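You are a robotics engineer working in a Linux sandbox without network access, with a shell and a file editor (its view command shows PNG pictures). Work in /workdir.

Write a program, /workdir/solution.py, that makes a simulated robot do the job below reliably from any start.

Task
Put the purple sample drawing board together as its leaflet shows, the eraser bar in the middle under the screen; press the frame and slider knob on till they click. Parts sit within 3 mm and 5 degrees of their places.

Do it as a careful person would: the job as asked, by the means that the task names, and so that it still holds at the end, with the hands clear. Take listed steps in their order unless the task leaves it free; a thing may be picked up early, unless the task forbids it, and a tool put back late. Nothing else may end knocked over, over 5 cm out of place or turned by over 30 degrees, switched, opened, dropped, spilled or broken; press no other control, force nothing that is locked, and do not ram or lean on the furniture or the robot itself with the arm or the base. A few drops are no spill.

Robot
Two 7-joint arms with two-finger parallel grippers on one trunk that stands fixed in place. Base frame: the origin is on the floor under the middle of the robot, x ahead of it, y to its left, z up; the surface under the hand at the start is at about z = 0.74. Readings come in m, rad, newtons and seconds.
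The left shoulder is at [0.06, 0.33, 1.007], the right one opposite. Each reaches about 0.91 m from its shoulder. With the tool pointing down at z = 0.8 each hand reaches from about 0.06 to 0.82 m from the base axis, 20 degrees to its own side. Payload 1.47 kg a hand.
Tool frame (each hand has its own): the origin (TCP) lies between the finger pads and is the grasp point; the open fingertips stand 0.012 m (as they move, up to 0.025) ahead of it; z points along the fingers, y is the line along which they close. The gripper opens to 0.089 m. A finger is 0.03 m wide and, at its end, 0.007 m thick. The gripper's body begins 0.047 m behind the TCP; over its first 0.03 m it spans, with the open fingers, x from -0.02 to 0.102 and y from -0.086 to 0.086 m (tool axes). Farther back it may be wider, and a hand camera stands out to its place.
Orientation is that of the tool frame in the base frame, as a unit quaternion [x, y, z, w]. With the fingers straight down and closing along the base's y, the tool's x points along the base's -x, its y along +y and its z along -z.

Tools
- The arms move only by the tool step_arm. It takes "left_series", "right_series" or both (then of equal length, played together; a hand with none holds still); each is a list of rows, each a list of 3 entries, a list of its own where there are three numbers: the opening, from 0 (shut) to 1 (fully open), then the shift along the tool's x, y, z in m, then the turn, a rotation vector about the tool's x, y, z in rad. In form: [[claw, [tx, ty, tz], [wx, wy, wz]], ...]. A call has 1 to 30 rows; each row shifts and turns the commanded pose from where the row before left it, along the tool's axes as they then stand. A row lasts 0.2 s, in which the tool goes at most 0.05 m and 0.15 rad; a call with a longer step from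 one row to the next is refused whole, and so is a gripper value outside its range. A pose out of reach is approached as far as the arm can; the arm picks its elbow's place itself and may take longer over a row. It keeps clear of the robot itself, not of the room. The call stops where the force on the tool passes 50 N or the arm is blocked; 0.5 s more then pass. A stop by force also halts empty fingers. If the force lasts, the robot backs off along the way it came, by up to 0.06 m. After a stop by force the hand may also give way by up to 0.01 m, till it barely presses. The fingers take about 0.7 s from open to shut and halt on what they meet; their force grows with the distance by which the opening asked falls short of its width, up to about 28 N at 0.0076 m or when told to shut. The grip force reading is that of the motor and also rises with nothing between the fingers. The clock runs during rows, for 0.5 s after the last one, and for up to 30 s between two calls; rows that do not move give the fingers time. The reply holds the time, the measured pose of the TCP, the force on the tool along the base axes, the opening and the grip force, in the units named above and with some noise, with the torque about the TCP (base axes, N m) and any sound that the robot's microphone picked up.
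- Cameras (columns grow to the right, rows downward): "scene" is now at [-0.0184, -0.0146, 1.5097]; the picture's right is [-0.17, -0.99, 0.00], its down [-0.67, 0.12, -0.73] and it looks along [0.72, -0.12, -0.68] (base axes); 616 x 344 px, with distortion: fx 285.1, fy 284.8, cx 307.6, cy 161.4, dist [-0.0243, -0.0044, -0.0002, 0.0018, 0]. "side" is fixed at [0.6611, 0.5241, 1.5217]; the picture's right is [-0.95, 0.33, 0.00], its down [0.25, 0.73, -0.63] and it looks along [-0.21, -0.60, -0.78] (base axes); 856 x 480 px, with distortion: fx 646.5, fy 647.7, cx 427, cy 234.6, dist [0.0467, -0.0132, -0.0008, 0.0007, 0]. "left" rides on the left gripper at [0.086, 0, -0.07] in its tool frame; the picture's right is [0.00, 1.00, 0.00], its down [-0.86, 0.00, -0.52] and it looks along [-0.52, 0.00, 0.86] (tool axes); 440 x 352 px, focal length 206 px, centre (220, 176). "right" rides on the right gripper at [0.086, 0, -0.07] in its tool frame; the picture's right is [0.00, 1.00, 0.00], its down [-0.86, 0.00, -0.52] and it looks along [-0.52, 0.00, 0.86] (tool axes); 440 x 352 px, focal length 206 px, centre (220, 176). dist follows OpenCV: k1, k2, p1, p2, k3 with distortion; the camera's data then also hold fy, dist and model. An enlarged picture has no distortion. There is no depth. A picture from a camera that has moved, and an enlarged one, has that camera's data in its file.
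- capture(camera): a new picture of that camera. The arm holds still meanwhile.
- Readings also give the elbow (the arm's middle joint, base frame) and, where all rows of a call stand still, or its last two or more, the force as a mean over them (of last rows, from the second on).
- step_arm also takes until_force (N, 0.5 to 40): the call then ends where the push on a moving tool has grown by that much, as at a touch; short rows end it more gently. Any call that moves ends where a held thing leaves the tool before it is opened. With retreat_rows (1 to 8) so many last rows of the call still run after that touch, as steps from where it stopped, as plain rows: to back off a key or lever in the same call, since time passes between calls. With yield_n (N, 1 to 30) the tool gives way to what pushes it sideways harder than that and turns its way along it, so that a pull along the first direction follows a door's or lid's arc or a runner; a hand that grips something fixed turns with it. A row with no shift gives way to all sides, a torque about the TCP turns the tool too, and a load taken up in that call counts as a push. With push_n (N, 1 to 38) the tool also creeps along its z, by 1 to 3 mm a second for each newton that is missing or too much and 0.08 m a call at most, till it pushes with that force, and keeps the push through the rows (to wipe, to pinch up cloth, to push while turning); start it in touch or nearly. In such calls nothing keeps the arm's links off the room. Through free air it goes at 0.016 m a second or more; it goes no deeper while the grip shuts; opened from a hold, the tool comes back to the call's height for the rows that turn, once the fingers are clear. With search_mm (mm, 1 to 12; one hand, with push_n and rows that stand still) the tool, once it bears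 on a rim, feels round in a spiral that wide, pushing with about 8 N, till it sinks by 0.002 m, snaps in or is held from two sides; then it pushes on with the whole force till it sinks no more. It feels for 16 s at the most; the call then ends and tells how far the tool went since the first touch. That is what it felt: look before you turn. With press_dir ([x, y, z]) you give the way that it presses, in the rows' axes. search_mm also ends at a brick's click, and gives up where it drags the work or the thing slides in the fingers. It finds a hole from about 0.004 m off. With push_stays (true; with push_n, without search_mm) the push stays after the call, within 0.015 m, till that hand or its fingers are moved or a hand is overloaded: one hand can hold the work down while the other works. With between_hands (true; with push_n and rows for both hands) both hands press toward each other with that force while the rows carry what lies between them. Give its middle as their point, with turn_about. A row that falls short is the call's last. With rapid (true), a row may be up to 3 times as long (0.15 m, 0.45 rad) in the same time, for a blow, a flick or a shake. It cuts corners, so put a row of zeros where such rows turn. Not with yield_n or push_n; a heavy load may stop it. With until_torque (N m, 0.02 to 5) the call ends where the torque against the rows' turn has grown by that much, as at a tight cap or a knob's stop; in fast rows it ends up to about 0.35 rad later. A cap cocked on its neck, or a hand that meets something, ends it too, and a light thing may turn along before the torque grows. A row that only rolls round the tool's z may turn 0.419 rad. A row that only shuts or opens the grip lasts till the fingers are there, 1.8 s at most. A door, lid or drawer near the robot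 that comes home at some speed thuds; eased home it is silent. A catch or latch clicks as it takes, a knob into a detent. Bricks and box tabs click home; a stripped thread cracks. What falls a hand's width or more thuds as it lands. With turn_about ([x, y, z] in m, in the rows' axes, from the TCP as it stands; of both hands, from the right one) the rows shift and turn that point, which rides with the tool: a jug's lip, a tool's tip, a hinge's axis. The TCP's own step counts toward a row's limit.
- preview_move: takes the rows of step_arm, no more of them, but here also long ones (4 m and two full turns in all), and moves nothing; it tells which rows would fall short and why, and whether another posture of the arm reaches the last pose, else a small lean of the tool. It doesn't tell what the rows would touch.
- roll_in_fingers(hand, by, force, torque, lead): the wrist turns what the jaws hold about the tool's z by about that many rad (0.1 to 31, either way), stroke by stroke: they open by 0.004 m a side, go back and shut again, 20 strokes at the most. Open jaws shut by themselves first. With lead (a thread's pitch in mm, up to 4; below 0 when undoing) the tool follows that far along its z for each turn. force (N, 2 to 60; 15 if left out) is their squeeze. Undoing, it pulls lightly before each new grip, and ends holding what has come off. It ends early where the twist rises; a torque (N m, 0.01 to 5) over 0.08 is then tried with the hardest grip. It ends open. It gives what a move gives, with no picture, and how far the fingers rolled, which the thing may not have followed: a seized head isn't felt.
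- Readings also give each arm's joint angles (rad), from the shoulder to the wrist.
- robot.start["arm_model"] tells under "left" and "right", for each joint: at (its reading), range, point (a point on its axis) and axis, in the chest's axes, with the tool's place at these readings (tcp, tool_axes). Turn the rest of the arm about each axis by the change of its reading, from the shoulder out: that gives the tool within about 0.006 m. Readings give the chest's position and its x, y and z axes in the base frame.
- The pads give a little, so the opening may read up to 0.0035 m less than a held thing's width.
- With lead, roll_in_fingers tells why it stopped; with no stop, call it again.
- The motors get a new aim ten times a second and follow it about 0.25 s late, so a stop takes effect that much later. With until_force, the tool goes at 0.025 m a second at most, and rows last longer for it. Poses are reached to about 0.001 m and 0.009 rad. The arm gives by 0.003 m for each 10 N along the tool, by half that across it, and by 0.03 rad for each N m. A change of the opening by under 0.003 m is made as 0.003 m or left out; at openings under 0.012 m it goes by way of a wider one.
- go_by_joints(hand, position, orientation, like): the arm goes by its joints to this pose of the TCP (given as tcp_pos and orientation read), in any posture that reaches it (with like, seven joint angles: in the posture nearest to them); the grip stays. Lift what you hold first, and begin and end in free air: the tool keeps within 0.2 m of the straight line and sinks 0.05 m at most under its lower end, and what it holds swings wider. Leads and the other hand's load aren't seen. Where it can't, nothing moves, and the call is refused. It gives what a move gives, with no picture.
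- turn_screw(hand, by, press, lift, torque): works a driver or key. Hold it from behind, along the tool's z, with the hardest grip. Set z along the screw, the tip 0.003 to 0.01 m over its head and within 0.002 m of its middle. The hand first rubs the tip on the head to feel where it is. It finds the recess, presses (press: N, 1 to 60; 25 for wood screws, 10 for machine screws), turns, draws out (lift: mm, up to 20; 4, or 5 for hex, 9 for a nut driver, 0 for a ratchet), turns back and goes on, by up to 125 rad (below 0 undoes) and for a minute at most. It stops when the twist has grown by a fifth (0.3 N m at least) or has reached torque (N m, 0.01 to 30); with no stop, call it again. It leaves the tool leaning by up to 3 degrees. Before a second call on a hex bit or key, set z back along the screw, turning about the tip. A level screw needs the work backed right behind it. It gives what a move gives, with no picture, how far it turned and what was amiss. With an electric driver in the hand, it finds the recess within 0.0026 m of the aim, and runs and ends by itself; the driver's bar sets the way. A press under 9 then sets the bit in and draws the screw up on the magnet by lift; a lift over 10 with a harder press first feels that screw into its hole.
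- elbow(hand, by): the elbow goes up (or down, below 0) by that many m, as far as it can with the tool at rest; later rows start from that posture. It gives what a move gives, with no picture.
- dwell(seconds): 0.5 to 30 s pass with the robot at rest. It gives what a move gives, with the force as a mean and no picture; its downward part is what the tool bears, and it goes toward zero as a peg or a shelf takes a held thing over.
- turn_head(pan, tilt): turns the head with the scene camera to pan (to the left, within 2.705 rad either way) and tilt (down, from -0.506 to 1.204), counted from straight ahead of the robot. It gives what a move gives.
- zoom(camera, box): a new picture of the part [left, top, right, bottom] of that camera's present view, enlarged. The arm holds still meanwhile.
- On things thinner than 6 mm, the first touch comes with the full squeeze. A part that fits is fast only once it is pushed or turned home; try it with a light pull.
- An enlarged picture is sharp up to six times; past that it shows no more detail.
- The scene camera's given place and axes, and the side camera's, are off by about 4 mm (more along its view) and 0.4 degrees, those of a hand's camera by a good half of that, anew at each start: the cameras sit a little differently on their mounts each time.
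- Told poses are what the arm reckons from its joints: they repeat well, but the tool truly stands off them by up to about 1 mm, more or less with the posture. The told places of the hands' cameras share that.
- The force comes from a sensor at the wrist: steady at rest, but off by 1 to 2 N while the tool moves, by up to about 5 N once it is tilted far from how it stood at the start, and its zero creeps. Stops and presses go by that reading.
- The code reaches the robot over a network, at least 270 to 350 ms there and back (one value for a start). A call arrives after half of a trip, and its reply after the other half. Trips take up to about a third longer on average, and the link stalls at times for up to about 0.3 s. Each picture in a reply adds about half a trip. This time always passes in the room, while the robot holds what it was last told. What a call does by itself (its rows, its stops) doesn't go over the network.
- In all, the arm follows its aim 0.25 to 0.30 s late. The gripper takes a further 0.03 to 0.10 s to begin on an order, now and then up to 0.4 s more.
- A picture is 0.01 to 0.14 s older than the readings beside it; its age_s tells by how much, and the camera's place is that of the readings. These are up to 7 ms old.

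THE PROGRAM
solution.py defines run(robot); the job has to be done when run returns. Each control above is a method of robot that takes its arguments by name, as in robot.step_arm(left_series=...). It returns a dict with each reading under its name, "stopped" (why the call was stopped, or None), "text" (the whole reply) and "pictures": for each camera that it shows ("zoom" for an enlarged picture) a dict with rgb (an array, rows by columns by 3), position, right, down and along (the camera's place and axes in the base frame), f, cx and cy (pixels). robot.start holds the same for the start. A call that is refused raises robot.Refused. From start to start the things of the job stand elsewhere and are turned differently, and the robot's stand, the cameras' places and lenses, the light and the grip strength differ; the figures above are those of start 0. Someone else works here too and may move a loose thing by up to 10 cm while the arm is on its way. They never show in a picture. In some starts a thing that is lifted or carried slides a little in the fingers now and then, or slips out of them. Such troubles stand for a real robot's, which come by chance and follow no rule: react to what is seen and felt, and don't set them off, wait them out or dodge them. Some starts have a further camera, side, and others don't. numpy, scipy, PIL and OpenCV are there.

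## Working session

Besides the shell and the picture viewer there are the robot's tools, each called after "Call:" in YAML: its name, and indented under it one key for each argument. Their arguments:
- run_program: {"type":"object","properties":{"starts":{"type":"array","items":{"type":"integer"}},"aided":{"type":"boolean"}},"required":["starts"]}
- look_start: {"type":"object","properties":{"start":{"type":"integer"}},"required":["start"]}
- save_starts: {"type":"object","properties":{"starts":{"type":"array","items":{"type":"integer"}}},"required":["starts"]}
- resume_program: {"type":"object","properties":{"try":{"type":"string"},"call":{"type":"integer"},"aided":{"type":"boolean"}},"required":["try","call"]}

Start 0 reads:
clock: 0.0
left_tcp_pos: [0.4326, 0.1656, 0.9988]
left_orientation: [-0.001, 1.0, 0.0, 0.0]
left_contact_force: [0.0, 0.0, 0.0]
left_wrist_torque: [0.0, 0.0, 0.0]
left_finger_gap: 0.0888
left_gripper_force: 0.0
left_joint angles: [0.682, -0.236, -0.244, 2.189, -0.061, 1.182, -2.674]
left_elbow: [0.0528, 0.3522, 1.3041]
right_tcp_pos: [0.5736, -0.2699, 1.0044]
right_orientation: [-0.001, 1.0, -0.001, -0.001]
right_contact_force: [0.0, 0.0, 0.0]
right_wrist_torque: [0.0, 0.0, 0.0]
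right_finger_gap: 0.0888
right_gripper_force: 0.1
right_joint angles: [-1.063, 0.632, 1.525, 1.728, -0.641, 1.421, -2.578]
right_elbow: [0.191, -0.457, 1.2421]
chest position: [-0.0002, -0.0001, 1.007]
chest axes: [[1.0, 0.0004, 0.0], [-0.0004, 1.0, 0.0], [0.0, 0.0, 1.0]]
head pan, tilt: [-0.173, 0.752]
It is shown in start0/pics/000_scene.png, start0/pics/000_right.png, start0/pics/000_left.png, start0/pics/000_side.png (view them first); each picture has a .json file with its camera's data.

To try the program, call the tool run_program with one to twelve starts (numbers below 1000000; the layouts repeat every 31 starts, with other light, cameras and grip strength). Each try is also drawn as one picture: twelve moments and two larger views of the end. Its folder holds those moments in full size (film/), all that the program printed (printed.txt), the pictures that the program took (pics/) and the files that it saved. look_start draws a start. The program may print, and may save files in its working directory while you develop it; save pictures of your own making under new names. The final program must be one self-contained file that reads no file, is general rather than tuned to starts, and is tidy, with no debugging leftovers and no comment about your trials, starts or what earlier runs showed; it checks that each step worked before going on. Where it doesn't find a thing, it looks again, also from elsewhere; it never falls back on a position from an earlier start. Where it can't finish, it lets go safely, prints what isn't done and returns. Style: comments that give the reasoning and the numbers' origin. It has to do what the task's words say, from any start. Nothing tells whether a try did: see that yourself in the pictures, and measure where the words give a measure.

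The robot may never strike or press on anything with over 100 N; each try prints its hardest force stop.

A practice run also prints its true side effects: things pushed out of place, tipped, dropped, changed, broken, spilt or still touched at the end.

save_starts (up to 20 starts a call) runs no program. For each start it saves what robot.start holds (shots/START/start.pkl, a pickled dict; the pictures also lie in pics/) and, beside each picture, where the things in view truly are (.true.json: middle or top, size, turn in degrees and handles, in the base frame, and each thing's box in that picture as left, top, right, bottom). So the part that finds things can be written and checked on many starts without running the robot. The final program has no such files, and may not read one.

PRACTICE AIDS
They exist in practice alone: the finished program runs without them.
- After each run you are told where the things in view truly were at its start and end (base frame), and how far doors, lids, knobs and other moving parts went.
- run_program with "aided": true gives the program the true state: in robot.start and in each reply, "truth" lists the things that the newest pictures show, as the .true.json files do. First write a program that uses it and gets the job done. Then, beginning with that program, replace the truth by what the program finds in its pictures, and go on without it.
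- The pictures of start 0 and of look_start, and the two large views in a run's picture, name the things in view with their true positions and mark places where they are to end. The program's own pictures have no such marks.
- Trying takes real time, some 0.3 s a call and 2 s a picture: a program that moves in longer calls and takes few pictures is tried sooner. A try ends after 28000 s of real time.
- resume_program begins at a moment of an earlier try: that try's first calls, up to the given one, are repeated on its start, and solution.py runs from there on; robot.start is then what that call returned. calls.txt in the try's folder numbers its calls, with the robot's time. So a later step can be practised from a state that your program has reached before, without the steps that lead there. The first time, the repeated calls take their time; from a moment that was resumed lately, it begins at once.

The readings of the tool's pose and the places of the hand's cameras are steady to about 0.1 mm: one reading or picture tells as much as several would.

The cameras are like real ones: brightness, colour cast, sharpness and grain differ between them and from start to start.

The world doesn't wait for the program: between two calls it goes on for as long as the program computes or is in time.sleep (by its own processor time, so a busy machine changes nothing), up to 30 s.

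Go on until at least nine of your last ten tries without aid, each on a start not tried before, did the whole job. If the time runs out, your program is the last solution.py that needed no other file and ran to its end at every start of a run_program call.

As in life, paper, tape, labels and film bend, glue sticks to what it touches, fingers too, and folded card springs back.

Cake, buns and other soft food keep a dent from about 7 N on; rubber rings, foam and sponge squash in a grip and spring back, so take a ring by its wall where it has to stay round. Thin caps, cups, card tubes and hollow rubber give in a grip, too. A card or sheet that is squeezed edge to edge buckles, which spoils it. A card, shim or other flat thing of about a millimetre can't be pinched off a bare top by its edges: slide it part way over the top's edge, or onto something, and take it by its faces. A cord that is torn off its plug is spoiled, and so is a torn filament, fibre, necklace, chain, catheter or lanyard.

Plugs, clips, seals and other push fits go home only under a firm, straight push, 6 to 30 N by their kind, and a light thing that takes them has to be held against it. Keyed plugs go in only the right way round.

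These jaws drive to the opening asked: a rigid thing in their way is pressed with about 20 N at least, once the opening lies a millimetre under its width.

```bash
cd /workdir; ls -laR . | head -60; cat start0/pics/*.json; nproc; free -g; python3 -c "import cv2, scipy, numpy; print(cv2.__version__, scipy.__version__, numpy.__version__)"
```

```text
.:
total 16
drwxr-xr-x  4 agent agent 4096 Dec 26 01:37 .
drwxr-xr-x 22 root  root  4096 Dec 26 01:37 ..
drwxr-xr-x  2 agent agent 4096 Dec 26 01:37 pics
drwxr-xr-x  3 agent agent 4096 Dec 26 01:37 start0

./pics:
total 8
drwxr-xr-x 2 agent agent 4096 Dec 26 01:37 .
drwxr-xr-x 4 agent agent 4096 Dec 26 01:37 ..

./start0:
total 12
drwxr-xr-x 3 agent agent 4096 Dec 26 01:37 .
drwxr-xr-x 4 agent agent 4096 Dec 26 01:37 ..
drwxr-xr-x 2 agent agent 4096 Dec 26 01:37 pics

./start0/pics:
total 1268
drwxr-xr-x 2 agent agent   4096 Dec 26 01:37 .
drwxr-xr-x 3 agent agent   4096 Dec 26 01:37 ..
-rw-r--r-- 1 agent agent    196 Jan  1  1970 000_left.json
-rw-r--r-- 1 agent agent 228946 Jan  1  1970 000_left.png
-rw-r--r-- 1 agent agent    198 Jan  1  1970 000_right.json
-rw-r--r-- 1 agent agent 244496 Jan  1  1970 000_right.png
-rw-r--r-- 1 agent agent    280 Jan  1  1970 000_scene.json
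-rw-r--r-- 1 agent agent 290751 Jan  1  1970 000_scene.png
-rw-r--r-- 1 agent agent    277 Jan  1  1970 000_side.json
-rw-r--r-- 1 agent agent 506686 Jan  1  1970 000_side.png
{"position": [0.3473, 0.1646, 1.0692], "right": [-0.0013, 1.0, -0.0008], "down": [0.8566, 0.0015, 0.5159], "along": [0.5159, 0.0001, -0.8566], "f": 206.1, "cx": 220.0, "cy": 176.0, "age_s": 0.013}{"position": [0.4883, -0.2705, 1.0751], "right": [-0.0016, 1.0, -0.0019], "down": [0.8573, 0.0024, 0.5148], "along": [0.5148, -0.0007, -0.8573], "f": 206.1, "cx": 220.0, "cy": 176.0, "age_s": 0.013}{"position": [-0.0184, -0.0146, 1.5097], "right": [-0.1713, -0.9852, 0.0], "down": [-0.6738, 0.1172, -0.7296], "along": [0.7188, -0.125, -0.6839], "f": 285.1, "cx": 307.6, "cy": 161.4, "fy": 284.8, "dist": [-0.0243, -0.0044, -0.0002, 0.0018, 0], "model": "radial", "age_s": 0.022}{"position": [0.6611, 0.5241, 1.5217], "right": [-0.9453, 0.3263, 0.0], "down": [0.2534, 0.7339, -0.6302], "along": [-0.2057, -0.5957, -0.7764], "f": 646.5, "cx": 427.0, "cy": 234.6, "fy": 647.7, "dist": [0.0467, -0.0132, -0.0008, 0.0007, 0], "model": "radial", "age_s": 0.107}2
               total        used        free      shared  buff/cache   available
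Mem:               3           0           3           0           0           3
Swap:              0           0           0
4.12.0 1.16.1 2.3.5
```

View /workdir/start0/pics/000_scene.png

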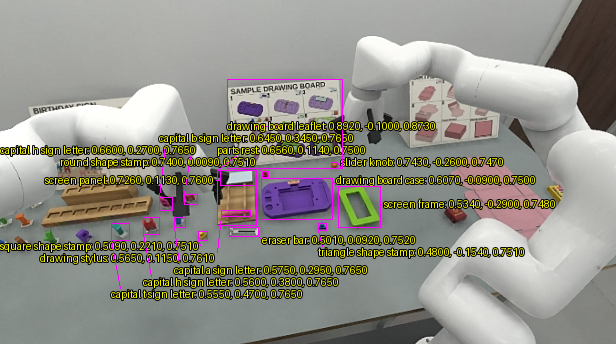

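View /workdir/start0/pics/000_side.png

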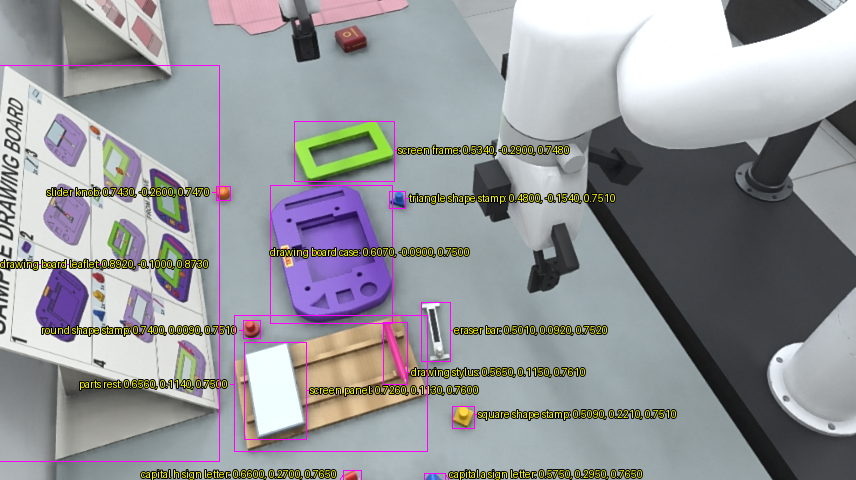

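View /workdir/start0/pics/000_left.png

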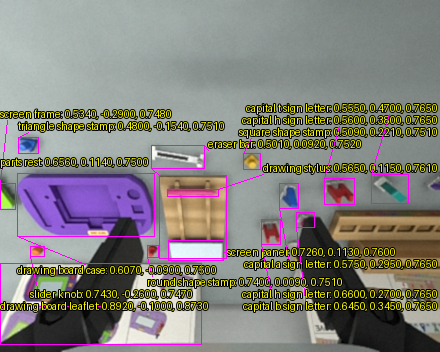

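View /workdir/start0/pics/000_right.png

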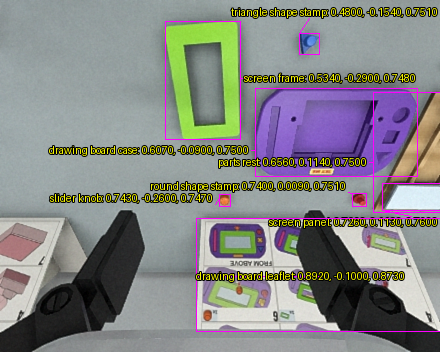

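Call:
save_starts:
  starts: [0,1,2,3,4,5,6,7,8,9,10,11,12,13,14,15,16,17,18,19]

```text
shots/0: start.pkl, pics/000_scene.true.json, pics/000_right.true.json, pics/000_left.true.json, pics/000_side.true.json
shots/1: start.pkl, pics/000_scene.true.json, pics/000_right.true.json, pics/000_left.true.json, pics/000_side.true.json
shots/2: start.pkl, pics/000_scene.true.json, pics/000_right.true.json, pics/000_left.true.json, pics/000_side.true.json
shots/3: start.pkl, pics/000_scene.true.json, pics/000_right.true.json, pics/000_left.true.json, pics/000_side.true.json
shots/4: start.pkl, pics/000_scene.true.json, pics/000_right.true.json, pics/000_left.true.json, pics/000_side.true.json
shots/5: start.pkl, pics/000_scene.true.json, pics/000_right.true.json, pics/000_left.true.json, pics/000_side.true.json
shots/6: start.pkl, pics/000_scene.true.json, pics/000_right.true.json, pics/000_left.true.json, pics/000_side.true.json
shots/7: start.pkl, pics/000_scene.true.json, pics/000_right.true.json, pics/000_left.true.json, pics/000_side.true.json
shots/8: start.pkl, pics/000_scene.true.json, pics/000_right.true.json, pics/000_left.true.json, pics/000_side.true.json
shots/9: start.pkl, pics/000_scene.true.json, pics/000_right.true.json, pics/000_left.true.json, pics/000_side.true.json
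shots/10: start.pkl, pics/000_scene.true.json, pics/000_right.true.json, pics/000_left.true.json, pics/000_side.true.json
shots/11: start.pkl, pics/000_scene.true.json, pics/000_right.true.json, pics/000_left.true.json, pics/000_side.true.json
shots/12: start.pkl, pics/000_scene.true.json, pics/000_right.true.json, pics/000_left.true.json, pics/000_side.true.json
shots/13: start.pkl, pics/000_scene.true.json, pics/000_right.true.json, pics/000_left.true.json, pics/000_side.true.json
shots/14: start.pkl, pics/000_scene.true.json, pics/000_right.true.json, pics/000_left.true.json, pics/000_side.true.json
shots/15: start.pkl, pics/000_scene.true.json, pics/000_right.true.json, pics/000_left.true.json, pics/000_side.true.json
shots/16: start.pkl, pics/000_scene.true.json, pics/000_right.true.json, pics/000_left.true.json, pics/000_side.true.json
shots/17: start.pkl, pics/000_scene.true.json, pics/000_right.true.json, pics/000_left.true.json, pics/000_side.true.json
shots/18: start.pkl, pics/000_scene.true.json, pics/000_right.true.json, pics/000_left.true.json, pics/000_side.true.json
shots/19: start.pkl, pics/000_scene.true.json, pics/000_right.true.json, pics/000_left.true.json, pics/000_side.true.json
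```

```bash
cd /workdir; ls shots/0 shots/0/pics; cat shots/0/pics/000_side.true.json; python3 -c "
import pickle
d=pickle.load(open('shots/0/start.pkl','rb'))
for k,v in d.items():
    if k=='pictures':
        for c,p in v.items(): print(c,{a:(b if a!='rgb' else b.shape) for a,b in p.items()})
    else: print(k,v)
"
```

```text
shots/0:
pics
start.pkl

shots/0/pics:
000_left.json
000_left.png
000_left.true.json
000_right.json
000_right.png
000_right.true.json
000_scene.json
000_scene.png
000_scene.true.json
000_side.json
000_side.png
000_side.true.json
{"time_s": 0.0, "things": [{"name": "drawing board case", "centre": [0.607, -0.09, 0.75], "size": [0.243, 0.144, 0.02], "yaw": -90.0, "tilt": 0, "foot_top_z": [0.74, 0.76], "box": [270, 185, 392, 323]}, {"name": "eraser bar", "centre": [0.501, 0.092, 0.752], "size": [0.026, 0.089, 0.024], "yaw": 170.0, "tilt": 0, "foot_top_z": [0.74, 0.764], "box": [421, 302, 450, 361]}, {"name": "screen panel", "centre": [0.726, 0.113, 0.76], "size": [0.118, 0.058, 0.007], "yaw": -91.0, "tilt": 0, "foot_top_z": [0.756, 0.763], "box": [244, 342, 306, 439]}, {"name": "round shape stamp", "centre": [0.74, 0.009, 0.751], "size": [0.022, 0.022, 0.022], "yaw": 97.0, "tilt": 0, "foot_top_z": [0.74, 0.762], "box": [243, 320, 260, 338]}, {"name": "square shape stamp", "centre": [0.509, 0.221, 0.751], "size": [0.02, 0.02, 0.022], "yaw": 46.0, "tilt": 0, "foot_top_z": [0.74, 0.762], "box": [452, 406, 474, 428]}, {"name": "triangle shape stamp", "centre": [0.48, -0.154, 0.751], "size": [0.026, 0.022, 0.022], "yaw": -101.0, "tilt": 0, "foot_top_z": [0.74, 0.762], "box": [389, 191, 405, 208]}, {"name": "drawing stylus", "centre": [0.565, 0.115, 0.761], "size": [0.092, 0.011, 0.011], "yaw": -91.0, "tilt": 13, "foot_top_z": [0.755, 0.768], "box": [383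, 322, 407, 384]}, {"name": "screen frame", "centre": [0.534, -0.29, 0.748], "size": [0.152, 0.094, 0.016], "yaw": -176.0, "tilt": 0, "foot_top_z": [0.74, 0.756], "box": [294, 121, 394, 181]}, {"name": "slider knob", "centre": [0.743, -0.26, 0.747], "size": [0.021, 0.021, 0.015], "yaw": 93.0, "tilt": 0, "foot_top_z": [0.74, 0.755], "box": [216, 186, 230, 200]}, {"name": "capital a sign letter", "centre": [0.575, 0.295, 0.765], "size": [0.032, 0.02, 0.05], "yaw": 170.0, "tilt": 0, "foot_top_z": [0.74, 0.79], "box": [424, 473, 445, 481]}, {"name": "parts rest", "centre": [0.656, 0.114, 0.75], "size": [0.124, 0.23, 0.02], "yaw": -91.0, "tilt": 0, "foot_top_z": [0.74, 0.76], "box": [234, 315, 427, 451]}, {"name": "capital h sign letter", "centre": [0.56, 0.38, 0.765], "size": [0.032, 0.02, 0.05], "yaw": -78.0, "tilt": 0, "foot_top_z": [0.74, 0.79]}, {"name": "capital h sign letter", "centre": [0.66, 0.27, 0.765], "size": [0.032, 0.02, 0.05], "yaw": -82.0, "tilt": 0, "foot_top_z": [0.74, 0.79], "box": [343, 470, 361, 481]}, {"name": "capital b sign letter", "centre": [0.645, 0.345, 0.765], "size": [0.032, 0.02, 0.05], "yaw": -110.0, "tilt": 0, "foot_top_z": [0.74, 0.79]}, {"name": "drawing board leaflet", "centre": [0.892, -0.1, 0.873], "size": [0.42, 0.193, 0.265], "yaw": -90.0, "tilt": 0, "foot_top_z": [0.74, 1.005], "box": [-19, 65, 219, 461]}, {"name": "capital t sign letter", "centre": [0.555, 0.47, 0.765], "size": [0.032, 0.02, 0.05], "yaw": -125.0, "tilt": 0, "foot_top_z": [0.74, 0.79]}]}stopped None
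text clock: 0.0
left_tcp_pos: [0.4326, 0.1656, 0.9988]
left_orientation: [-0.001, 1.0, 0.0, 0.0]
left_contact_force: [0.0, 0.0, 0.0]
left_wrist_torque: [0.0, 0.0, 0.0]
left_finger_gap: 0.0888
left_gripper_force: 0.0
left_joint angles: [0.682, -0.236, -0.244, 2.189, -0.061, 1.182, -2.674]
left_elbow: [0.0528, 0.3522, 1.3041]
right_tcp_pos: [0.5736, -0.2699, 1.0044]
right_orientation: [-0.001, 1.0, -0.001, -0.001]
right_contact_force: [0.0, 0.0, 0.0]
right_wrist_torque: [0.0, 0.0, 0.0]
right_finger_gap: 0.0888
right_gripper_force: 0.1
right_joint angles: [-1.063, 0.632, 1.525, 1.728, -0.641, 1.421, -2.578]
right_elbow: [0.191, -0.457, 1.2421]
chest position: [-0.0002, -0.0001, 1.007]
chest axes: [[1.0, 0.0004, 0.0], [-0.0004, 1.0, 0.0], [0.0, 0.0, 1.0]]
head pan, tilt: [-0.173, 0.752]
clock 0.0
left_tcp_pos [0.4326, 0.1656, 0.9988]
left_orientation [-0.001, 1.0, 0.0, 0.0]
left_contact_force [0.0, 0.0, 0.0]
left_wrist_torque [0.0, 0.0, 0.0]
left_finger_gap 0.0888
left_gripper_force 0.0
left_joint angles [0.682, -0.236, -0.244, 2.189, -0.061, 1.182, -2.674]
left_elbow [0.0528, 0.3522, 1.3041]
right_tcp_pos [0.5736, -0.2699, 1.0044]
right_orientation [-0.001, 1.0, -0.001, -0.001]
right_contact_force [0.0, 0.0, 0.0]
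right_wrist_torque [0.0, 0.0, 0.0]
right_finger_gap 0.0888
right_gripper_force 0.1
right_joint angles [-1.063, 0.632, 1.525, 1.728, -0.641, 1.421, -2.578]
right_elbow [0.191, -0.457, 1.2421]
chest position [-0.0002, -0.0001, 1.007]
chest axes [[1.0, 0.0004, 0.0], [-0.0004, 1.0, 0.0], [0.0, 0.0, 1.0]]
head pan, tilt [-0.173, 0.752]
scene {'position': array([-0.0184, -0.0146,  1.5097]), 'right': array([-0.1713, -0.9852,  0.    ]), 'down': array([-0.6738,  0.1172, -0.7296]), 'along': array([ 0.7188, -0.125 , -0.6839]), 'f': 285.1, 'cx': 307.6, 'cy': 161.4, 'fy': 284.8, 'dist': array([-0.0243, -0.0044, -0.0002,  0.0018,  0.    ]), 'model': 'radial', 'age_s': 0.022, 'rgb': (344, 616, 3)}
right {'position': array([ 0.4883, -0.2705,  1.0751]), 'right': array([-0.0016,  1.    , -0.0019]), 'down': array([0.8573, 0.0024, 0.5148]), 'along': array([ 5.148e-01, -7.000e-04, -8.573e-01]), 'f': 206.1, 'cx': 220.0, 'cy': 176.0, 'age_s': 0.013, 'rgb': (352, 440, 3)}
left {'position': array([0.3473, 0.1646, 1.0692]), 'right': array([-1.3e-03,  1.0e+00, -8.0e-04]), 'down': array([0.8566, 0.0015, 0.5159]), 'along': array([ 5.159e-01,  1.000e-04, -8.566e-01]), 'f': 206.1, 'cx': 220.0, 'cy': 176.0, 'age_s': 0.013, 'rgb': (352, 440, 3)}
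side {'position': array([0.6611, 0.5241, 1.5217]), 'right': array([-0.9453,  0.3263,  0.    ]), 'down': array([ 0.2534,  0.7339, -0.6302]), 'along': array([-0.2057, -0.5957, -0.7764]), 'f': 646.5, 'cx': 427.0, 'cy': 234.6, 'fy': 647.7, 'dist': array([ 0.0467, -0.0132, -0.0008,  0.0007,  0.    ]), 'model': 'radial', 'age_s': 0.107, 'rgb': (480, 856, 3)}
arm_model {'left': {'at': [0.68242, -0.23492, -0.24435, 2.18829, -0.06056, 1.18194, -2.67332], 'range': [[-3.05433, 3.05433], [-2.02458, 2.05949], [-3.05433, 3.05433], [-0.05236, 3.15905], [-3.05433, 3.05433], [-1.65806, 3.10669], [-3.05433, 3.05433]], 'point': [[0.06, 0.33, 0.0], [0.06, 0.33, 0.0], [0.0071, 0.373, 0.2849], [0.0535, 0.3516, 0.2968], [0.3647, 0.1997, 0.2386], [0.3647, 0.1997, 0.2386], [0.4326, 0.1655, 0.1416]], 'axis': [[0.0, 0.0, -1.0], [0.6307, 0.776, 0.0], [0.1807, -0.1469, -0.9725], [0.4294, 0.9014, -0.0563], [-0.8261, 0.4172, 0.3789], [0.4507, 0.8927, -0.0003], [0.0, 0.0004, 1.0]], 'slides': [False, False, False, False, False, False, False], 'tcp': [0.4326, 0.1654, -0.0082], 'tool_axes': [[-1.0, -0.0007, 0.0], [-0.0007, 1.0, -0.0004], [0.0, -0.0004, -1.0]]}, 'right': {'at': [-1.06291, 0.63163, 1.52507, 1.72718, -0.64001, 1.42, -2.57837], 'range': [[-3.05433, 3.05433], [-2.02458, 2.05949], [-3.05433, 3.05433], [-0.05236, 3.15905], [-3.05433, 3.05433], [-1.65806, 3.10669], [-3.05433, 3.05433]], 'point': [[0.06, -0.33, 0.0], [0.06, -0.33, 0.0], [0.1441, -0.4812, 0.2365], [0.1909, -0.4574, 0.235], [0.5097, -0.3104, 0.2443], [0.5097, -0.3104, 0.2443], [0.5738, -0.2699, 0.1472]], 'axis': [[0.0, 0.0, 1.0], [0.8738, 0.4864, 0.0], [0.2872, -0.5159, 0.807], [-0.3522, 0.7266, 0.5899], [0.8352, 0.5285, -0.1523], [-0.5348, 0.845, -0.0005], [-0.0015, -0.0015, -1.0]], 'slides': [False, False, False, False, False, False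, False], 'tcp': [0.5736, -0.2701, -0.0026], 'tool_axes': [[-1.0, -0.0009, 0.0015], [-0.0009, 1.0, -0.0015], [-0.0015, -0.0015, -1.0]]}}
```

Call:
save_starts:
  starts: [20,21,22,23,24,25,26,27,28,29,30]

```text
shots/20: start.pkl, pics/000_scene.true.json, pics/000_right.true.json, pics/000_left.true.json, pics/000_side.true.json
shots/21: start.pkl, pics/000_scene.true.json, pics/000_right.true.json, pics/000_left.true.json, pics/000_side.true.json
shots/22: start.pkl, pics/000_scene.true.json, pics/000_right.true.json, pics/000_left.true.json, pics/000_side.true.json
shots/23: start.pkl, pics/000_scene.true.json, pics/000_right.true.json, pics/000_left.true.json, pics/000_side.true.json
shots/24: start.pkl, pics/000_scene.true.json, pics/000_right.true.json, pics/000_left.true.json, pics/000_side.true.json
shots/25: start.pkl, pics/000_scene.true.json, pics/000_right.true.json, pics/000_left.true.json, pics/000_side.true.json
shots/26: start.pkl, pics/000_scene.true.json, pics/000_right.true.json, pics/000_left.true.json, pics/000_side.true.json
shots/27: start.pkl, pics/000_scene.true.json, pics/000_right.true.json, pics/000_left.true.json, pics/000_side.true.json
shots/28: start.pkl, pics/000_scene.true.json, pics/000_right.true.json, pics/000_left.true.json, pics/000_side.true.json
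shots/29: start.pkl, pics/000_scene.true.json, pics/000_right.true.json, pics/000_left.true.json, pics/000_side.true.json
shots/30: start.pkl, pics/000_scene.true.json, pics/000_right.true.json, pics/000_left.true.json, pics/000_side.true.json
```

```bash
cd /workdir; cat > solution.py <<'E'
import numpy as np
def run(robot):
    r=robot.zoom(camera="scene", box=[220,75,350,175])
    print(r['text'])
    print({a:(b if a!='rgb' else b.shape) for a,b in r['pictures']['zoom'].items()})
    r=robot.zoom(camera="scene", box=[240,160,360,240])
    r=robot.zoom(camera="side", box=[260,180,410,330])
    r=robot.zoom(camera="side", box=[380,280,480,380])
    r=robot.zoom(camera="side", box=[280,100,410,200])
    r=robot.zoom(camera="side", box=[0,60,230,420])
    r=robot.zoom(camera="right", box=[240,70,440,200])
    print({a:(b if a!='rgb' else b.shape) for a,b in r['pictures']['zoom'].items()})
    print(robot.start.get('truth'))
E
```

```text
(no output)
```

Call:
run_program:
  starts: [0]
  aided: true

```text
start 0: the program ran to its end; ended at 3 s after 7 calls; force stops 0; side effects: none; picture: runs/003_start0/film.png
truly, at the start (base frame, m): drawing board case middle [0.607, -0.09, 0.75], turned -90.0 degrees; eraser bar middle [0.501, 0.092, 0.752], turned 170.0 degrees; screen panel middle [0.726, 0.113, 0.76], turned -91.0 degrees; round shape stamp middle [0.74, 0.009, 0.751], turned 97.0 degrees; square shape stamp middle [0.509, 0.221, 0.751], turned 46.0 degrees; triangle shape stamp middle [0.48, -0.154, 0.751], turned -101.0 degrees; drawing stylus middle [0.565, 0.115, 0.761], turned -91.0 degrees; screen frame middle [0.534, -0.29, 0.748], turned -176.0 degrees; slider knob middle [0.743, -0.26, 0.747], turned 93.0 degrees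; capital a sign letter middle [0.575, 0.295, 0.765], turned 170.0 degrees; parts rest middle [0.656, 0.114, 0.75], turned -91.0 degrees; capital h sign letter middle [0.56, 0.38, 0.765], turned -78.0 degrees; capital h sign letter middle [0.66, 0.27, 0.765], turned -82.0 degrees; capital b sign letter middle [0.645, 0.345, 0.765], turned -110.0 degrees; drawing board leaflet middle [0.892, -0.1, 0.873], turned -90.0 degrees; capital t sign letter middle [0.555, 0.47, 0.765], turned -125.0 degrees
truly, at the end (base frame, m): drawing board case middle [0.607, -0.09, 0.75], turned -90.0 degrees; eraser bar middle [0.501, 0.092, 0.752], turned 170.0 degrees; screen panel middle [0.726, 0.113, 0.76], turned -91.0 degrees; round shape stamp middle [0.74, 0.009, 0.751], turned 97.0 degrees; square shape stamp middle [0.509, 0.221, 0.751], turned 46.0 degrees; triangle shape stamp middle [0.48, -0.154, 0.751], turned -101.0 degrees; drawing stylus middle [0.565, 0.115, 0.761], turned -91.0 degrees; screen frame middle [0.534, -0.29, 0.748], turned -176.0 degrees; slider knob middle [0.743, -0.26, 0.747], turned 93.0 degrees; capital a sign letter middle [0.575, 0.295, 0.765], turned 170.0 degrees; parts rest middle [0.656, 0.114, 0.75], turned -91.0 degrees; capital h sign letter middle [0.56, 0.38, 0.765], turned -78.0 degrees; capital h sign letter middle [0.66, 0.27, 0.765], turned -82.0 degrees; capital b sign letter middle [0.645, 0.345, 0.765], turned -110.0 degrees; drawing board leaflet middle [0.892, -0.1, 0.873], turned -90.0 degrees; capital t sign letter middle [0.555, 0.47, 0.765], turned -125.0 degrees
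 0.0024, 0.5148]), 'along': array([ 5.148e-01, -7.000e-04, -8.573e-01]), 'f': 453.5, 'cx': -44.0, 'cy': 266.2, 'age_s': 0.04, 'rgb': (352, 440, 3)}
[{'name': 'drawing board case', 'centre': [0.607, -0.09, 0.75], 'size': [0.243, 0.144, 0.02], 'yaw': -90.0, 'tilt': 0, 'foot_top_z': [0.74, 0.76]}, {'name': 'eraser bar', 'centre': [0.501, 0.092, 0.752], 'size': [0.026, 0.089, 0.024], 'yaw': 170.0, 'tilt': 0, 'foot_top_z': [0.74, 0.764]}, {'name': 'screen panel', 'centre': [0.726, 0.113, 0.76], 'size': [0.118, 0.058, 0.007], 'yaw': -91.0, 'tilt': 0, 'foot_top_z': [0.756, 0.763]}, {'name': 'round shape stamp', 'centre': [0.74, 0.009, 0.751], 'size': [0.022, 0.022, 0.022], 'yaw': 97.0, 'tilt': 0, 'foot_top_z': [0.74, 0.762]}, {'name': 'square shape stamp', 'centre': [0.509, 0.221, 0.751], 'size': [0.02, 0.02, 0.022], 'yaw': 46.0, 'tilt': 0, 'foot_top_z': [0.74, 0.762]}, {'name': 'triangle shape stamp', 'centre': [0.48, -0.154, 0.751], 'size': [0.026, 0.022, 0.022], 'yaw': -101.0, 'tilt': 0, 'foot_top_z': [0.74, 0.762]}, {'name': 'drawing stylus', 'centre': [0.565, 0.115, 0.761], 'size': [0.092, 0.011, 0.011], 'yaw': -91.0, 'tilt': 13, 'foot_top_z': [0.755, 0.768]}, {'name': 'screen frame', 'centre': [0.534, -0.29, 0.748], 'size': [0.152, 0.094, 0.016], 'yaw': -176.0, 'tilt': 0, 'foot_top_z': [0.74, 0.756]}, {'name': 'slider knob', 'centre': [0.743, -0.26, 0.747], 'size': [0.021, 0.021, 0.015], 'yaw': 93.0, 'tilt': 0, 'foot_top_z': [0.74, 0.755]}, {'name': 'capital a sign letter', 'centre': [0.575, 0.295, 0.765], 'size': [0.032, 0.02, 0.05], 'yaw': 170.0, 'tilt': 0, 'foot_top_z': [0.74, 0.79]}, {'name': 'parts rest', 'centre': [0.656, 0.114, 0.75], 'size': [0.124, 0.23, 0.02], 'yaw': -91.0, 'tilt': 0, 'foot_top_z': [0.74, 0.76]}, {'name': 'capital h sign letter', 'centre': [0.56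, 0.38, 0.765], 'size': [0.032, 0.02, 0.05], 'yaw': -78.0, 'tilt': 0, 'foot_top_z': [0.74, 0.79]}, {'name': 'capital h sign letter', 'centre': [0.66, 0.27, 0.765], 'size': [0.032, 0.02, 0.05], 'yaw': -82.0, 'tilt': 0, 'foot_top_z': [0.74, 0.79]}, {'name': 'capital b sign letter', 'centre': [0.645, 0.345, 0.765], 'size': [0.032, 0.02, 0.05], 'yaw': -110.0, 'tilt': 0, 'foot_top_z': [0.74, 0.79]}, {'name': 'drawing board leaflet', 'centre': [0.892, -0.1, 0.873], 'size': [0.42, 0.193, 0.265], 'yaw': -90.0, 'tilt': 0, 'foot_top_z': [0.74, 1.005]}, {'name': 'capital t sign letter', 'centre': [0.555, 0.47, 0.765], 'size': [0.032, 0.02, 0.05], 'yaw': -125.0, 'tilt': 0, 'foot_top_z': [0.74, 0.79]}]
```

```bash
cd /workdir; ls -R runs | head -60; cat runs/003_start0/calls.txt; cat runs/003_start0/printed.txt | head -40 | cut -c1-400
```

```text
runs:
003_start0

runs/003_start0:
calls.txt
film
film.png
pics
printed.txt
solution.py

runs/003_start0/film:
00_0s.png
01_0s.png
02_0s.png
03_0s.png
04_0s.png
05_0s.png
06_3s.png
07_3s.png
08_3s.png
09_3s.png
10_3s.png
11_3s.png

runs/003_start0/pics:
000_left.json
000_left.png
000_right.json
000_right.png
000_scene.json
000_scene.png
000_side.json
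000_side.png
001_zoom.json
001_zoom.png
002_zoom.json
002_zoom.png
003_zoom.json
003_zoom.png
004_zoom.json
004_zoom.png
005_zoom.json
005_zoom.png
006_zoom.json
006_zoom.png
007_zoom.json
007_zoom.png
1 0.2 s zoom
2 0.7 s zoom
3 1.1 s zoom
4 1.6 s zoom
5 2.0 s zoom
6 2.5 s zoom
7 2.9 s zoom
3.45 times; it has an f, cx and cy of its own
{'position': array([-0.0184, -0.0146,  1.5097]), 'right': array([-0.1717, -0.9851,  0.    ]), 'down': array([-0.6737,  0.1174, -0.7296]), 'along': array([ 0.7188, -0.1253, -0.6839]), 'f': 982.2, 'cx': 386.8, 'cy': 299.5, 'age_s': 0.042, 'rgb': (346, 616, 3)}
{'position': array([ 0.4882, -0.2707,  1.0751]), 'right': array([-0.0017,  1.    , -0.0019]), 'down': array([0.8573, 0.0024, 0.5148]), 'along': array([ 5.148e-01, -7.000e-04, -8.573e-01]), 'f': 453.5, 'cx': -44.0, 'cy': 266.2, 'age_s': 0.04, 'rgb': (352, 440, 3)}
[{'name': 'drawing board case', 'centre': [0.607, -0.09, 0.75], 'size': [0.243, 0.144, 0.02], 'yaw': -90.0, 'tilt': 0, 'foot_top_z': [0.74, 0.76]}, {'name': 'eraser bar', 'centre': [0.501, 0.092, 0.752], 'size': [0.026, 0.089, 0.024], 'yaw': 170.0, 'tilt': 0, 'foot_top_z': [0.74, 0.764]}, {'name': 'screen panel', 'centre': [0.726, 0.113, 0.76], 'size': [0.118, 0.058, 0.007], 'yaw': -91.0, 'tilt': 
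```

View /workdir/runs/003_start0/pics/001_zoom.png

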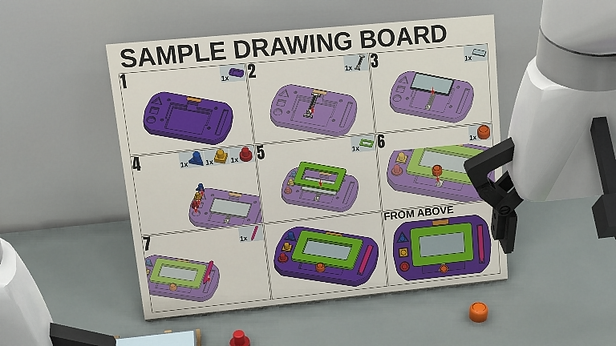

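View /workdir/runs/003_start0/pics/003_zoom.png

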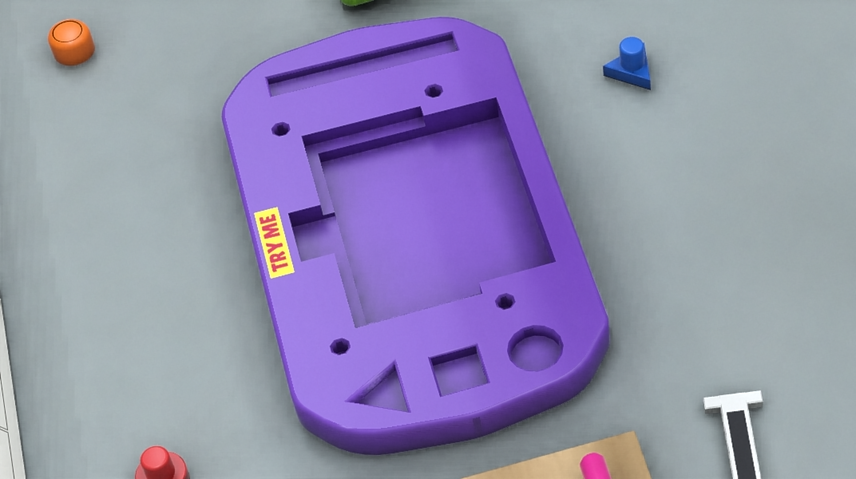

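View /workdir/runs/003_start0/pics/004_zoom.png

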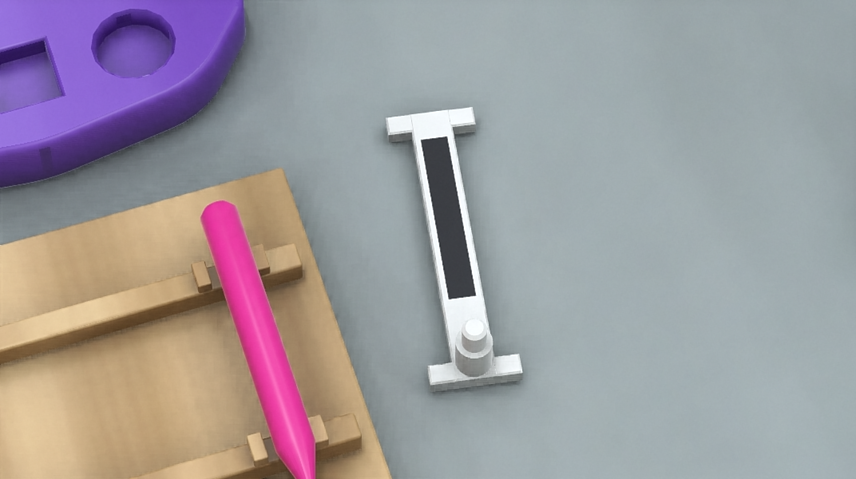

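View /workdir/runs/003_start0/film.png

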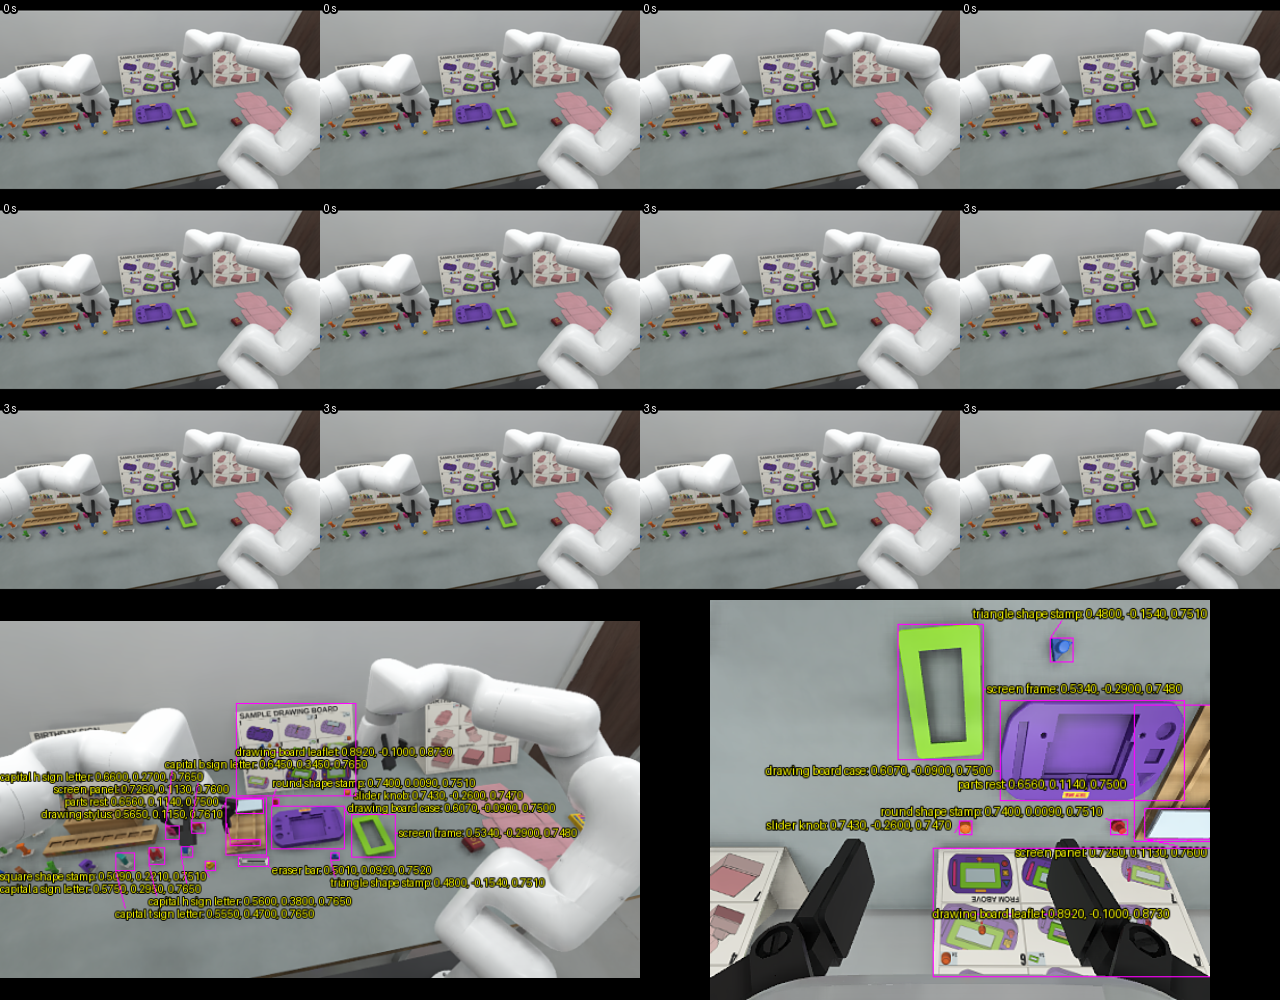

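```bash
cd /workdir; cat > tools_layouts.py <<'E'
import json,pickle,glob,numpy as np
for s in range(31):
    th={}
    for f in glob.glob(f'shots/{s}/pics/*.true.json'):
        for t in json.load(open(f))['things']:
            th[t['name']]=t
    d=pickle.load(open(f'shots/{s}/start.pkl','rb'))
    print('---',s,list(d['pictures']),'L',d['left_tcp_pos'],'R',d['right_tcp_pos'],d['head pan, tilt'],d['chest position'])
    for n in ['drawing board case','eraser bar','screen panel','round shape stamp','square shape stamp','triangle shape stamp','drawing stylus','screen frame','slider knob','parts rest','drawing board leaflet']:
        t=th.pop(n,None)
        if t: print('  ',n[:22].ljust(22),t['centre'],t['size'],t['yaw'],t['tilt'])
        else: print('  ',n,'MISSING')
    print('   others',[k for k in th])
E
python3 tools_layouts.py > layouts.txt; head -120 layouts.txt | cut -c1-220
```

```text
--- 0 ['scene', 'right', 'left', 'side'] L [0.4326, 0.1656, 0.9988] R [0.5736, -0.2699, 1.0044] [-0.173, 0.752] [-0.0002, -0.0001, 1.007]
   drawing board case     [0.607, -0.09, 0.75] [0.243, 0.144, 0.02] -90.0 0
   eraser bar             [0.501, 0.092, 0.752] [0.026, 0.089, 0.024] 170.0 0
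   screen panel           [0.726, 0.113, 0.76] [0.118, 0.058, 0.007] -91.0 0
   round shape stamp      [0.74, 0.009, 0.751] [0.022, 0.022, 0.022] 97.0 0
   square shape stamp     [0.509, 0.221, 0.751] [0.02, 0.02, 0.022] 46.0 0
   triangle shape stamp   [0.48, -0.154, 0.751] [0.026, 0.022, 0.022] -101.0 0
   drawing stylus         [0.565, 0.115, 0.761] [0.092, 0.011, 0.011] -91.0 13
   screen frame           [0.534, -0.29, 0.748] [0.152, 0.094, 0.016] -176.0 0
   slider knob            [0.743, -0.26, 0.747] [0.021, 0.021, 0.015] 93.0 0
   parts rest             [0.656, 0.114, 0.75] [0.124, 0.23, 0.02] -91.0 0
   drawing board leaflet  [0.892, -0.1, 0.873] [0.42, 0.193, 0.265] -90.0 0
   others ['capital a sign letter', 'capital h sign letter', 'capital b sign letter', 'capital t sign letter']
--- 1 ['scene', 'right', 'left', 'side'] L [0.4123, 0.2724, 1.0726] R [0.4575, -0.0698, 1.0358] [0.042, 0.901] [-0.0, -0.0002, 1.0069]
   drawing board case     [0.604, 0.07, 0.75] [0.243, 0.144, 0.02] -87.0 0
   eraser bar             [0.79, 0.341, 0.752] [0.026, 0.089, 0.024] 17.0 0
   screen panel           [0.72, 0.28, 0.76] [0.118, 0.058, 0.007] -90.0 0
   round shape stamp      [0.43, 0.156, 0.751] [0.022, 0.022, 0.022] -31.0 0
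   square shape stamp     [0.439, 0.285, 0.751] [0.02, 0.02, 0.022] -149.0 0
   triangle shape stamp   [0.749, 0.145, 0.751] [0.026, 0.022, 0.022] -85.0 0
   drawing stylus         [0.559, 0.28, 0.761] [0.092, 0.011, 0.011] -90.0 13
   screen frame           [0.631, -0.172, 0.748] [0.152, 0.094, 0.016] -112.0 0
   slider knob            [0.722, 0.002, 0.747] [0.021, 0.021, 0.015] -120.0 0
   parts rest             [0.65, 0.28, 0.75] [0.124, 0.23, 0.02] -90.0 0
   drawing board leaflet MISSING
   others ['capital a sign letter', 'capital h sign letter', 'capital b sign letter']
--- 2 ['scene', 'right', 'left', 'side'] L [0.5535, 0.3469, 0.995] R [0.4489, -0.1133, 1.0356] [-0.087, 0.908] [0.0001, -0.0002, 1.0071]
   drawing board case     [0.549, -0.037, 0.75] [0.243, 0.144, 0.02] -177.0 0
   eraser bar             [0.645, 0.1, 0.752] [0.026, 0.089, 0.024] -89.0 0
   screen panel           [0.692, 0.221, 0.76] [0.118, 0.058, 0.007] -101.0 0
   round shape stamp      [0.723, -0.089, 0.751] [0.022, 0.022, 0.022] 68.0 0
   square shape stamp     [0.71, -0.021, 0.751] [0.02, 0.02, 0.022] 44.0 0
   triangle shape stamp   [0.721, 0.054, 0.751] [0.026, 0.022, 0.022] -29.0 0
   drawing stylus         [0.534, 0.253, 0.761] [0.092, 0.011, 0.011] -101.0 13
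   screen frame           [0.677, -0.221, 0.748] [0.152, 0.094, 0.016] -128.0 0
   slider knob            [0.567, 0.093, 0.747] [0.021, 0.021, 0.015] -160.0 0
   parts rest             [0.624, 0.235, 0.75] [0.124, 0.23, 0.02] -101.0 0
   drawing board leaflet MISSING
   others ['capital a sign letter', 'capital h sign letter', 'capital b sign letter', 'capital p sign letter', 'capital t sign letter']
--- 3 ['scene', 'right', 'left', 'side'] L [0.4376, 0.1509, 1.0473] R [0.4428, -0.1342, 1.0428] [0.11, 0.869] [0.0001, 0.0, 1.0069]
   drawing board case     [0.608, -0.008, 0.75] [0.243, 0.144, 0.02] -97.0 0
   eraser bar             [0.606, 0.306, 0.758] [0.026, 0.089, 0.024] -10.0 7
   screen panel           [0.707, 0.214, 0.76] [0.118, 0.058, 0.007] -96.0 0
   round shape stamp      [0.737, 0.042, 0.751] [0.022, 0.022, 0.022] -82.0 0
   square shape stamp     [0.748, -0.2, 0.751] [0.02, 0.02, 0.022] -164.0 0
   triangle shape stamp   [0.724, -0.156, 0.751] [0.026, 0.022, 0.022] 96.0 0
   drawing stylus         [0.547, 0.229, 0.761] [0.092, 0.011, 0.011] -96.0 13
   screen frame           [0.627, -0.258, 0.748] [0.152, 0.094, 0.016] -13.0 0
   slider knob            [0.754, -0.109, 0.747] [0.021, 0.021, 0.015] -15.0 0
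   parts rest             [0.637, 0.221, 0.75] [0.124, 0.23, 0.02] -96.0 0
   drawing board leaflet MISSING
   others ['capital a sign letter', 'capital h sign letter']
--- 4 ['scene', 'right', 'left', 'side'] L [0.4195, 0.1955, 1.011] R [0.4154, -0.2044, 1.0303] [-0.168, 0.913] [0.0001, -0.0002, 1.0071]
   drawing board case     [0.497, -0.114, 0.75] [0.243, 0.144, 0.02] -45.0 0
   eraser bar             [0.705, 0.0, 0.752] [0.026, 0.089, 0.024] 1.0 0
   screen panel           [0.694, 0.167, 0.76] [0.118, 0.058, 0.007] -82.0 0
   round shape stamp      [0.736, -0.112, 0.751] [0.022, 0.022, 0.022] 84.0 0
   square shape stamp     [0.679, -0.113, 0.751] [0.02, 0.02, 0.022] -8.0 0
   triangle shape stamp   [0.707, -0.19, 0.751] [0.026, 0.022, 0.022] 10.0 0
   drawing stylus         [0.534, 0.143, 0.761] [0.092, 0.011, 0.011] -82.0 13
   screen frame           [0.508, -0.418, 0.748] [0.152, 0.094, 0.016] -102.0 0
   slider knob            [0.766, -0.035, 0.747] [0.021, 0.021, 0.015] 6.0 0
   parts rest             [0.625, 0.157, 0.75] [0.124, 0.23, 0.02] -82.0 0
   drawing board leaflet MISSING
   others ['capital a sign letter', 'capital h sign letter', 'capital b sign letter', 'capital t sign letter', 'capital p sign letter']
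--- 5 ['scene', 'right', 'left', 'side'] L [0.4343, 0.1598, 1.071] R [0.4254, -0.1828, 1.0386] [-0.19, 0.714] [0.0001, 0.0001, 1.0072]
   drawing board case     [0.607, -0.09, 0.75] [0.243, 0.144, 0.02] -90.0 0
   eraser bar             [0.501, 0.004, 0.752] [0.026, 0.089, 0.024] 178.0 0
   screen panel           [0.723, 0.167, 0.76] [0.118, 0.058, 0.007] -87.0 0
   round shape stamp      [0.832, 0.189, 0.751] [0.022, 0.022, 0.022] 44.0 0
   square shape stamp     [0.667, 0.063, 0.751] [0.02, 0.02, 0.022] 113.0 0
   triangle shape stamp   [0.74, -0.073, 0.751] [0.026, 0.022, 0.022] -102.0 0
   drawing stylus         [0.562, 0.159, 0.761] [0.092, 0.011, 0.011] -87.0 13
   screen frame           [0.613, -0.359, 0.748] [0.152, 0.094, 0.016] -55.0 0
   slider knob            [0.747, -0.228, 0.747] [0.021, 0.021, 0.015] -78.0 0
   parts rest             [0.653, 0.163, 0.75] [0.124, 0.23, 0.02] -87.0 0
   drawing board leaflet MISSING
   others ['capital a sign letter', 'capital h sign letter', 'capital b sign letter']
--- 6 ['scene', 'right', 'left', 'side'] L [0.4511, 0.2112, 1.033] R [0.4267, -0.1779, 1.0318] [0.063, 0.89] [0.0, -0.0001, 1.007]
   drawing board case     [0.607, 0.01, 0.75] [0.243, 0.144, 0.02] -90.0 0
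   eraser bar             [0.479, 0.169, 0.752] [0.026, 0.089, 0.024] -20.0 0
   screen panel           [0.72, 0.23, 0.76] [0.118, 0.058, 0.007] -90.0 0
   round shape stamp      [0.699, -0.175, 0.751] [0.022, 0.022, 0.022] 175.0 0
   square shape stamp     [0.716, -0.046, 0.751] [0.02, 0.02, 0.022] -144.0 0
   triangle shape stamp   [0.742, 0.014, 0.751] [0.026, 0.022, 0.022] -29.0 0
   drawing stylus         [0.559, 0.23, 0.761] [0.092, 0.011, 0.011] -90.0 13
   screen frame           [0.501, -0.234, 0.748] [0.152, 0.094, 0.016] -93.0 0
   slider knob            [0.648, -0.308, 0.747] [0.021, 0.021, 0.015] -160.0 0
   parts rest             [0.65, 0.23, 0.75] [0.124, 0.23, 0.02] -90.0 0
   drawing board leaflet MISSING
   others ['capital a sign letter', 'capital h sign letter', 'capital b sign letter', 'ring case', 'capital p sign letter']
--- 7 ['scene', 'right', 'left', 'side'] L [0.406, 0.2219, 1.0898] R [0.3919, -0.5542, 1.0743] [-0.009, 0.939] [-0.0, 0.0, 1.007]
   drawing board case     [0.527, 0.036, 0.75] [0.243, 0.144, 0.02] -169.0 0
   eraser bar             [0.379, 0.257, 0.752] [0.026, 0.089, 0.024] 133.0 0
   screen panel           [0.605, 0.297, 0.76] [0.118, 0.058, 0.007] -81.0 0
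   round shape stamp      [0.714, -0.183, 0.751] [0.022, 0.022, 0.022] 171.0 0
   square shape stamp     [0.731, 0.06, 0.751] [0.02, 0.02, 0.022] 45.0 0
   triangle shape stamp   [0.726, -0.027, 0.751] [0.026, 0.022, 0.022] 175.0 0
   drawing stylus         [0.446, 0.271, 0.761] [0.092, 0.011, 0.011] -81.0 13
   screen frame           [0.576, -0.178, 0.748] [0.152, 0.094, 0.016] -35.0 0
   slider knob            [0.755, -0.128, 0.747] [0.021, 0.021, 0.015] -103.0 0
   parts rest MISSING
   drawing board leaflet MISSING
   others ['pink birthday box left side', 'pink birthday box left front ear', 'ring case', 'pink birthday box', 'pink birthday box left back ear', 'pink birthday box front wall', 'pink birthday box wall top']
--- 8 ['scene', 'right', 'left', 'side'] L [0.5708, 0.2069, 0.982] R [0.4252, -0.1834, 1.0118] [-0.08, 0.929] [-0.0001, -0.0, 1.007]
   drawing board case     [0.494, -0.039, 0.75] [0.243, 0.144, 0.02] 13.0 0
   eraser bar             [0.622, 0.208, 0.763] [0.026, 0.089, 0.024] -7.0 15
   screen panel           [0.722, 0.166, 0.76] [0.118, 0.058, 0.007] -84.0 0
   round shape stamp      [0.748, 0.039, 0.751] [0.022, 0.022, 0.022] -72.0 0
   square shape stamp     [0.732, -0.05, 0.751] [0.02, 0.02, 0.022] -92.0 0
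   triangle shape stamp   [0.454, 0.092, 0.751] [0.026, 0.022, 0.022] -161.0 0
   drawing stylus         [0.562, 0.151, 0.761] [0.092, 0.011, 0.011] -84.0 13
   screen frame           [0.69, -0.295, 0.748] [0.152, 0.094, 0.016] 23.0 0
   slider knob            [0.712, -0.099, 0.747] [0.021, 0.021, 0.015] 130.0 0
   parts rest             [0.653, 0.16, 0.75] [0.124, 0.23, 0.02] -84.0 0
   drawing board leaflet  [0.889, 0.01, 0.873] [0.42, 0.193, 0.265] -90.0 0
   others ['capital h sign letter', 'capital a sign letter', 'capital b sign letter', 'capital p sign letter']
--- 9 ['scene', 'right', 'left', 'side'] L [0.424, 0.2538, 1.0251] R [0.466, -0.2104, 0.992] [-0.075, 0.899] [-0.0, 0.0001, 1.007]
   drawing board case     [0.523, -0.064, 0.75] [0.243, 0.144, 0.02] 175.0 0
   eraser bar             [0.565, 0.249, 0.767] [0.026, 0.089, 0.024] 171.0 15
```

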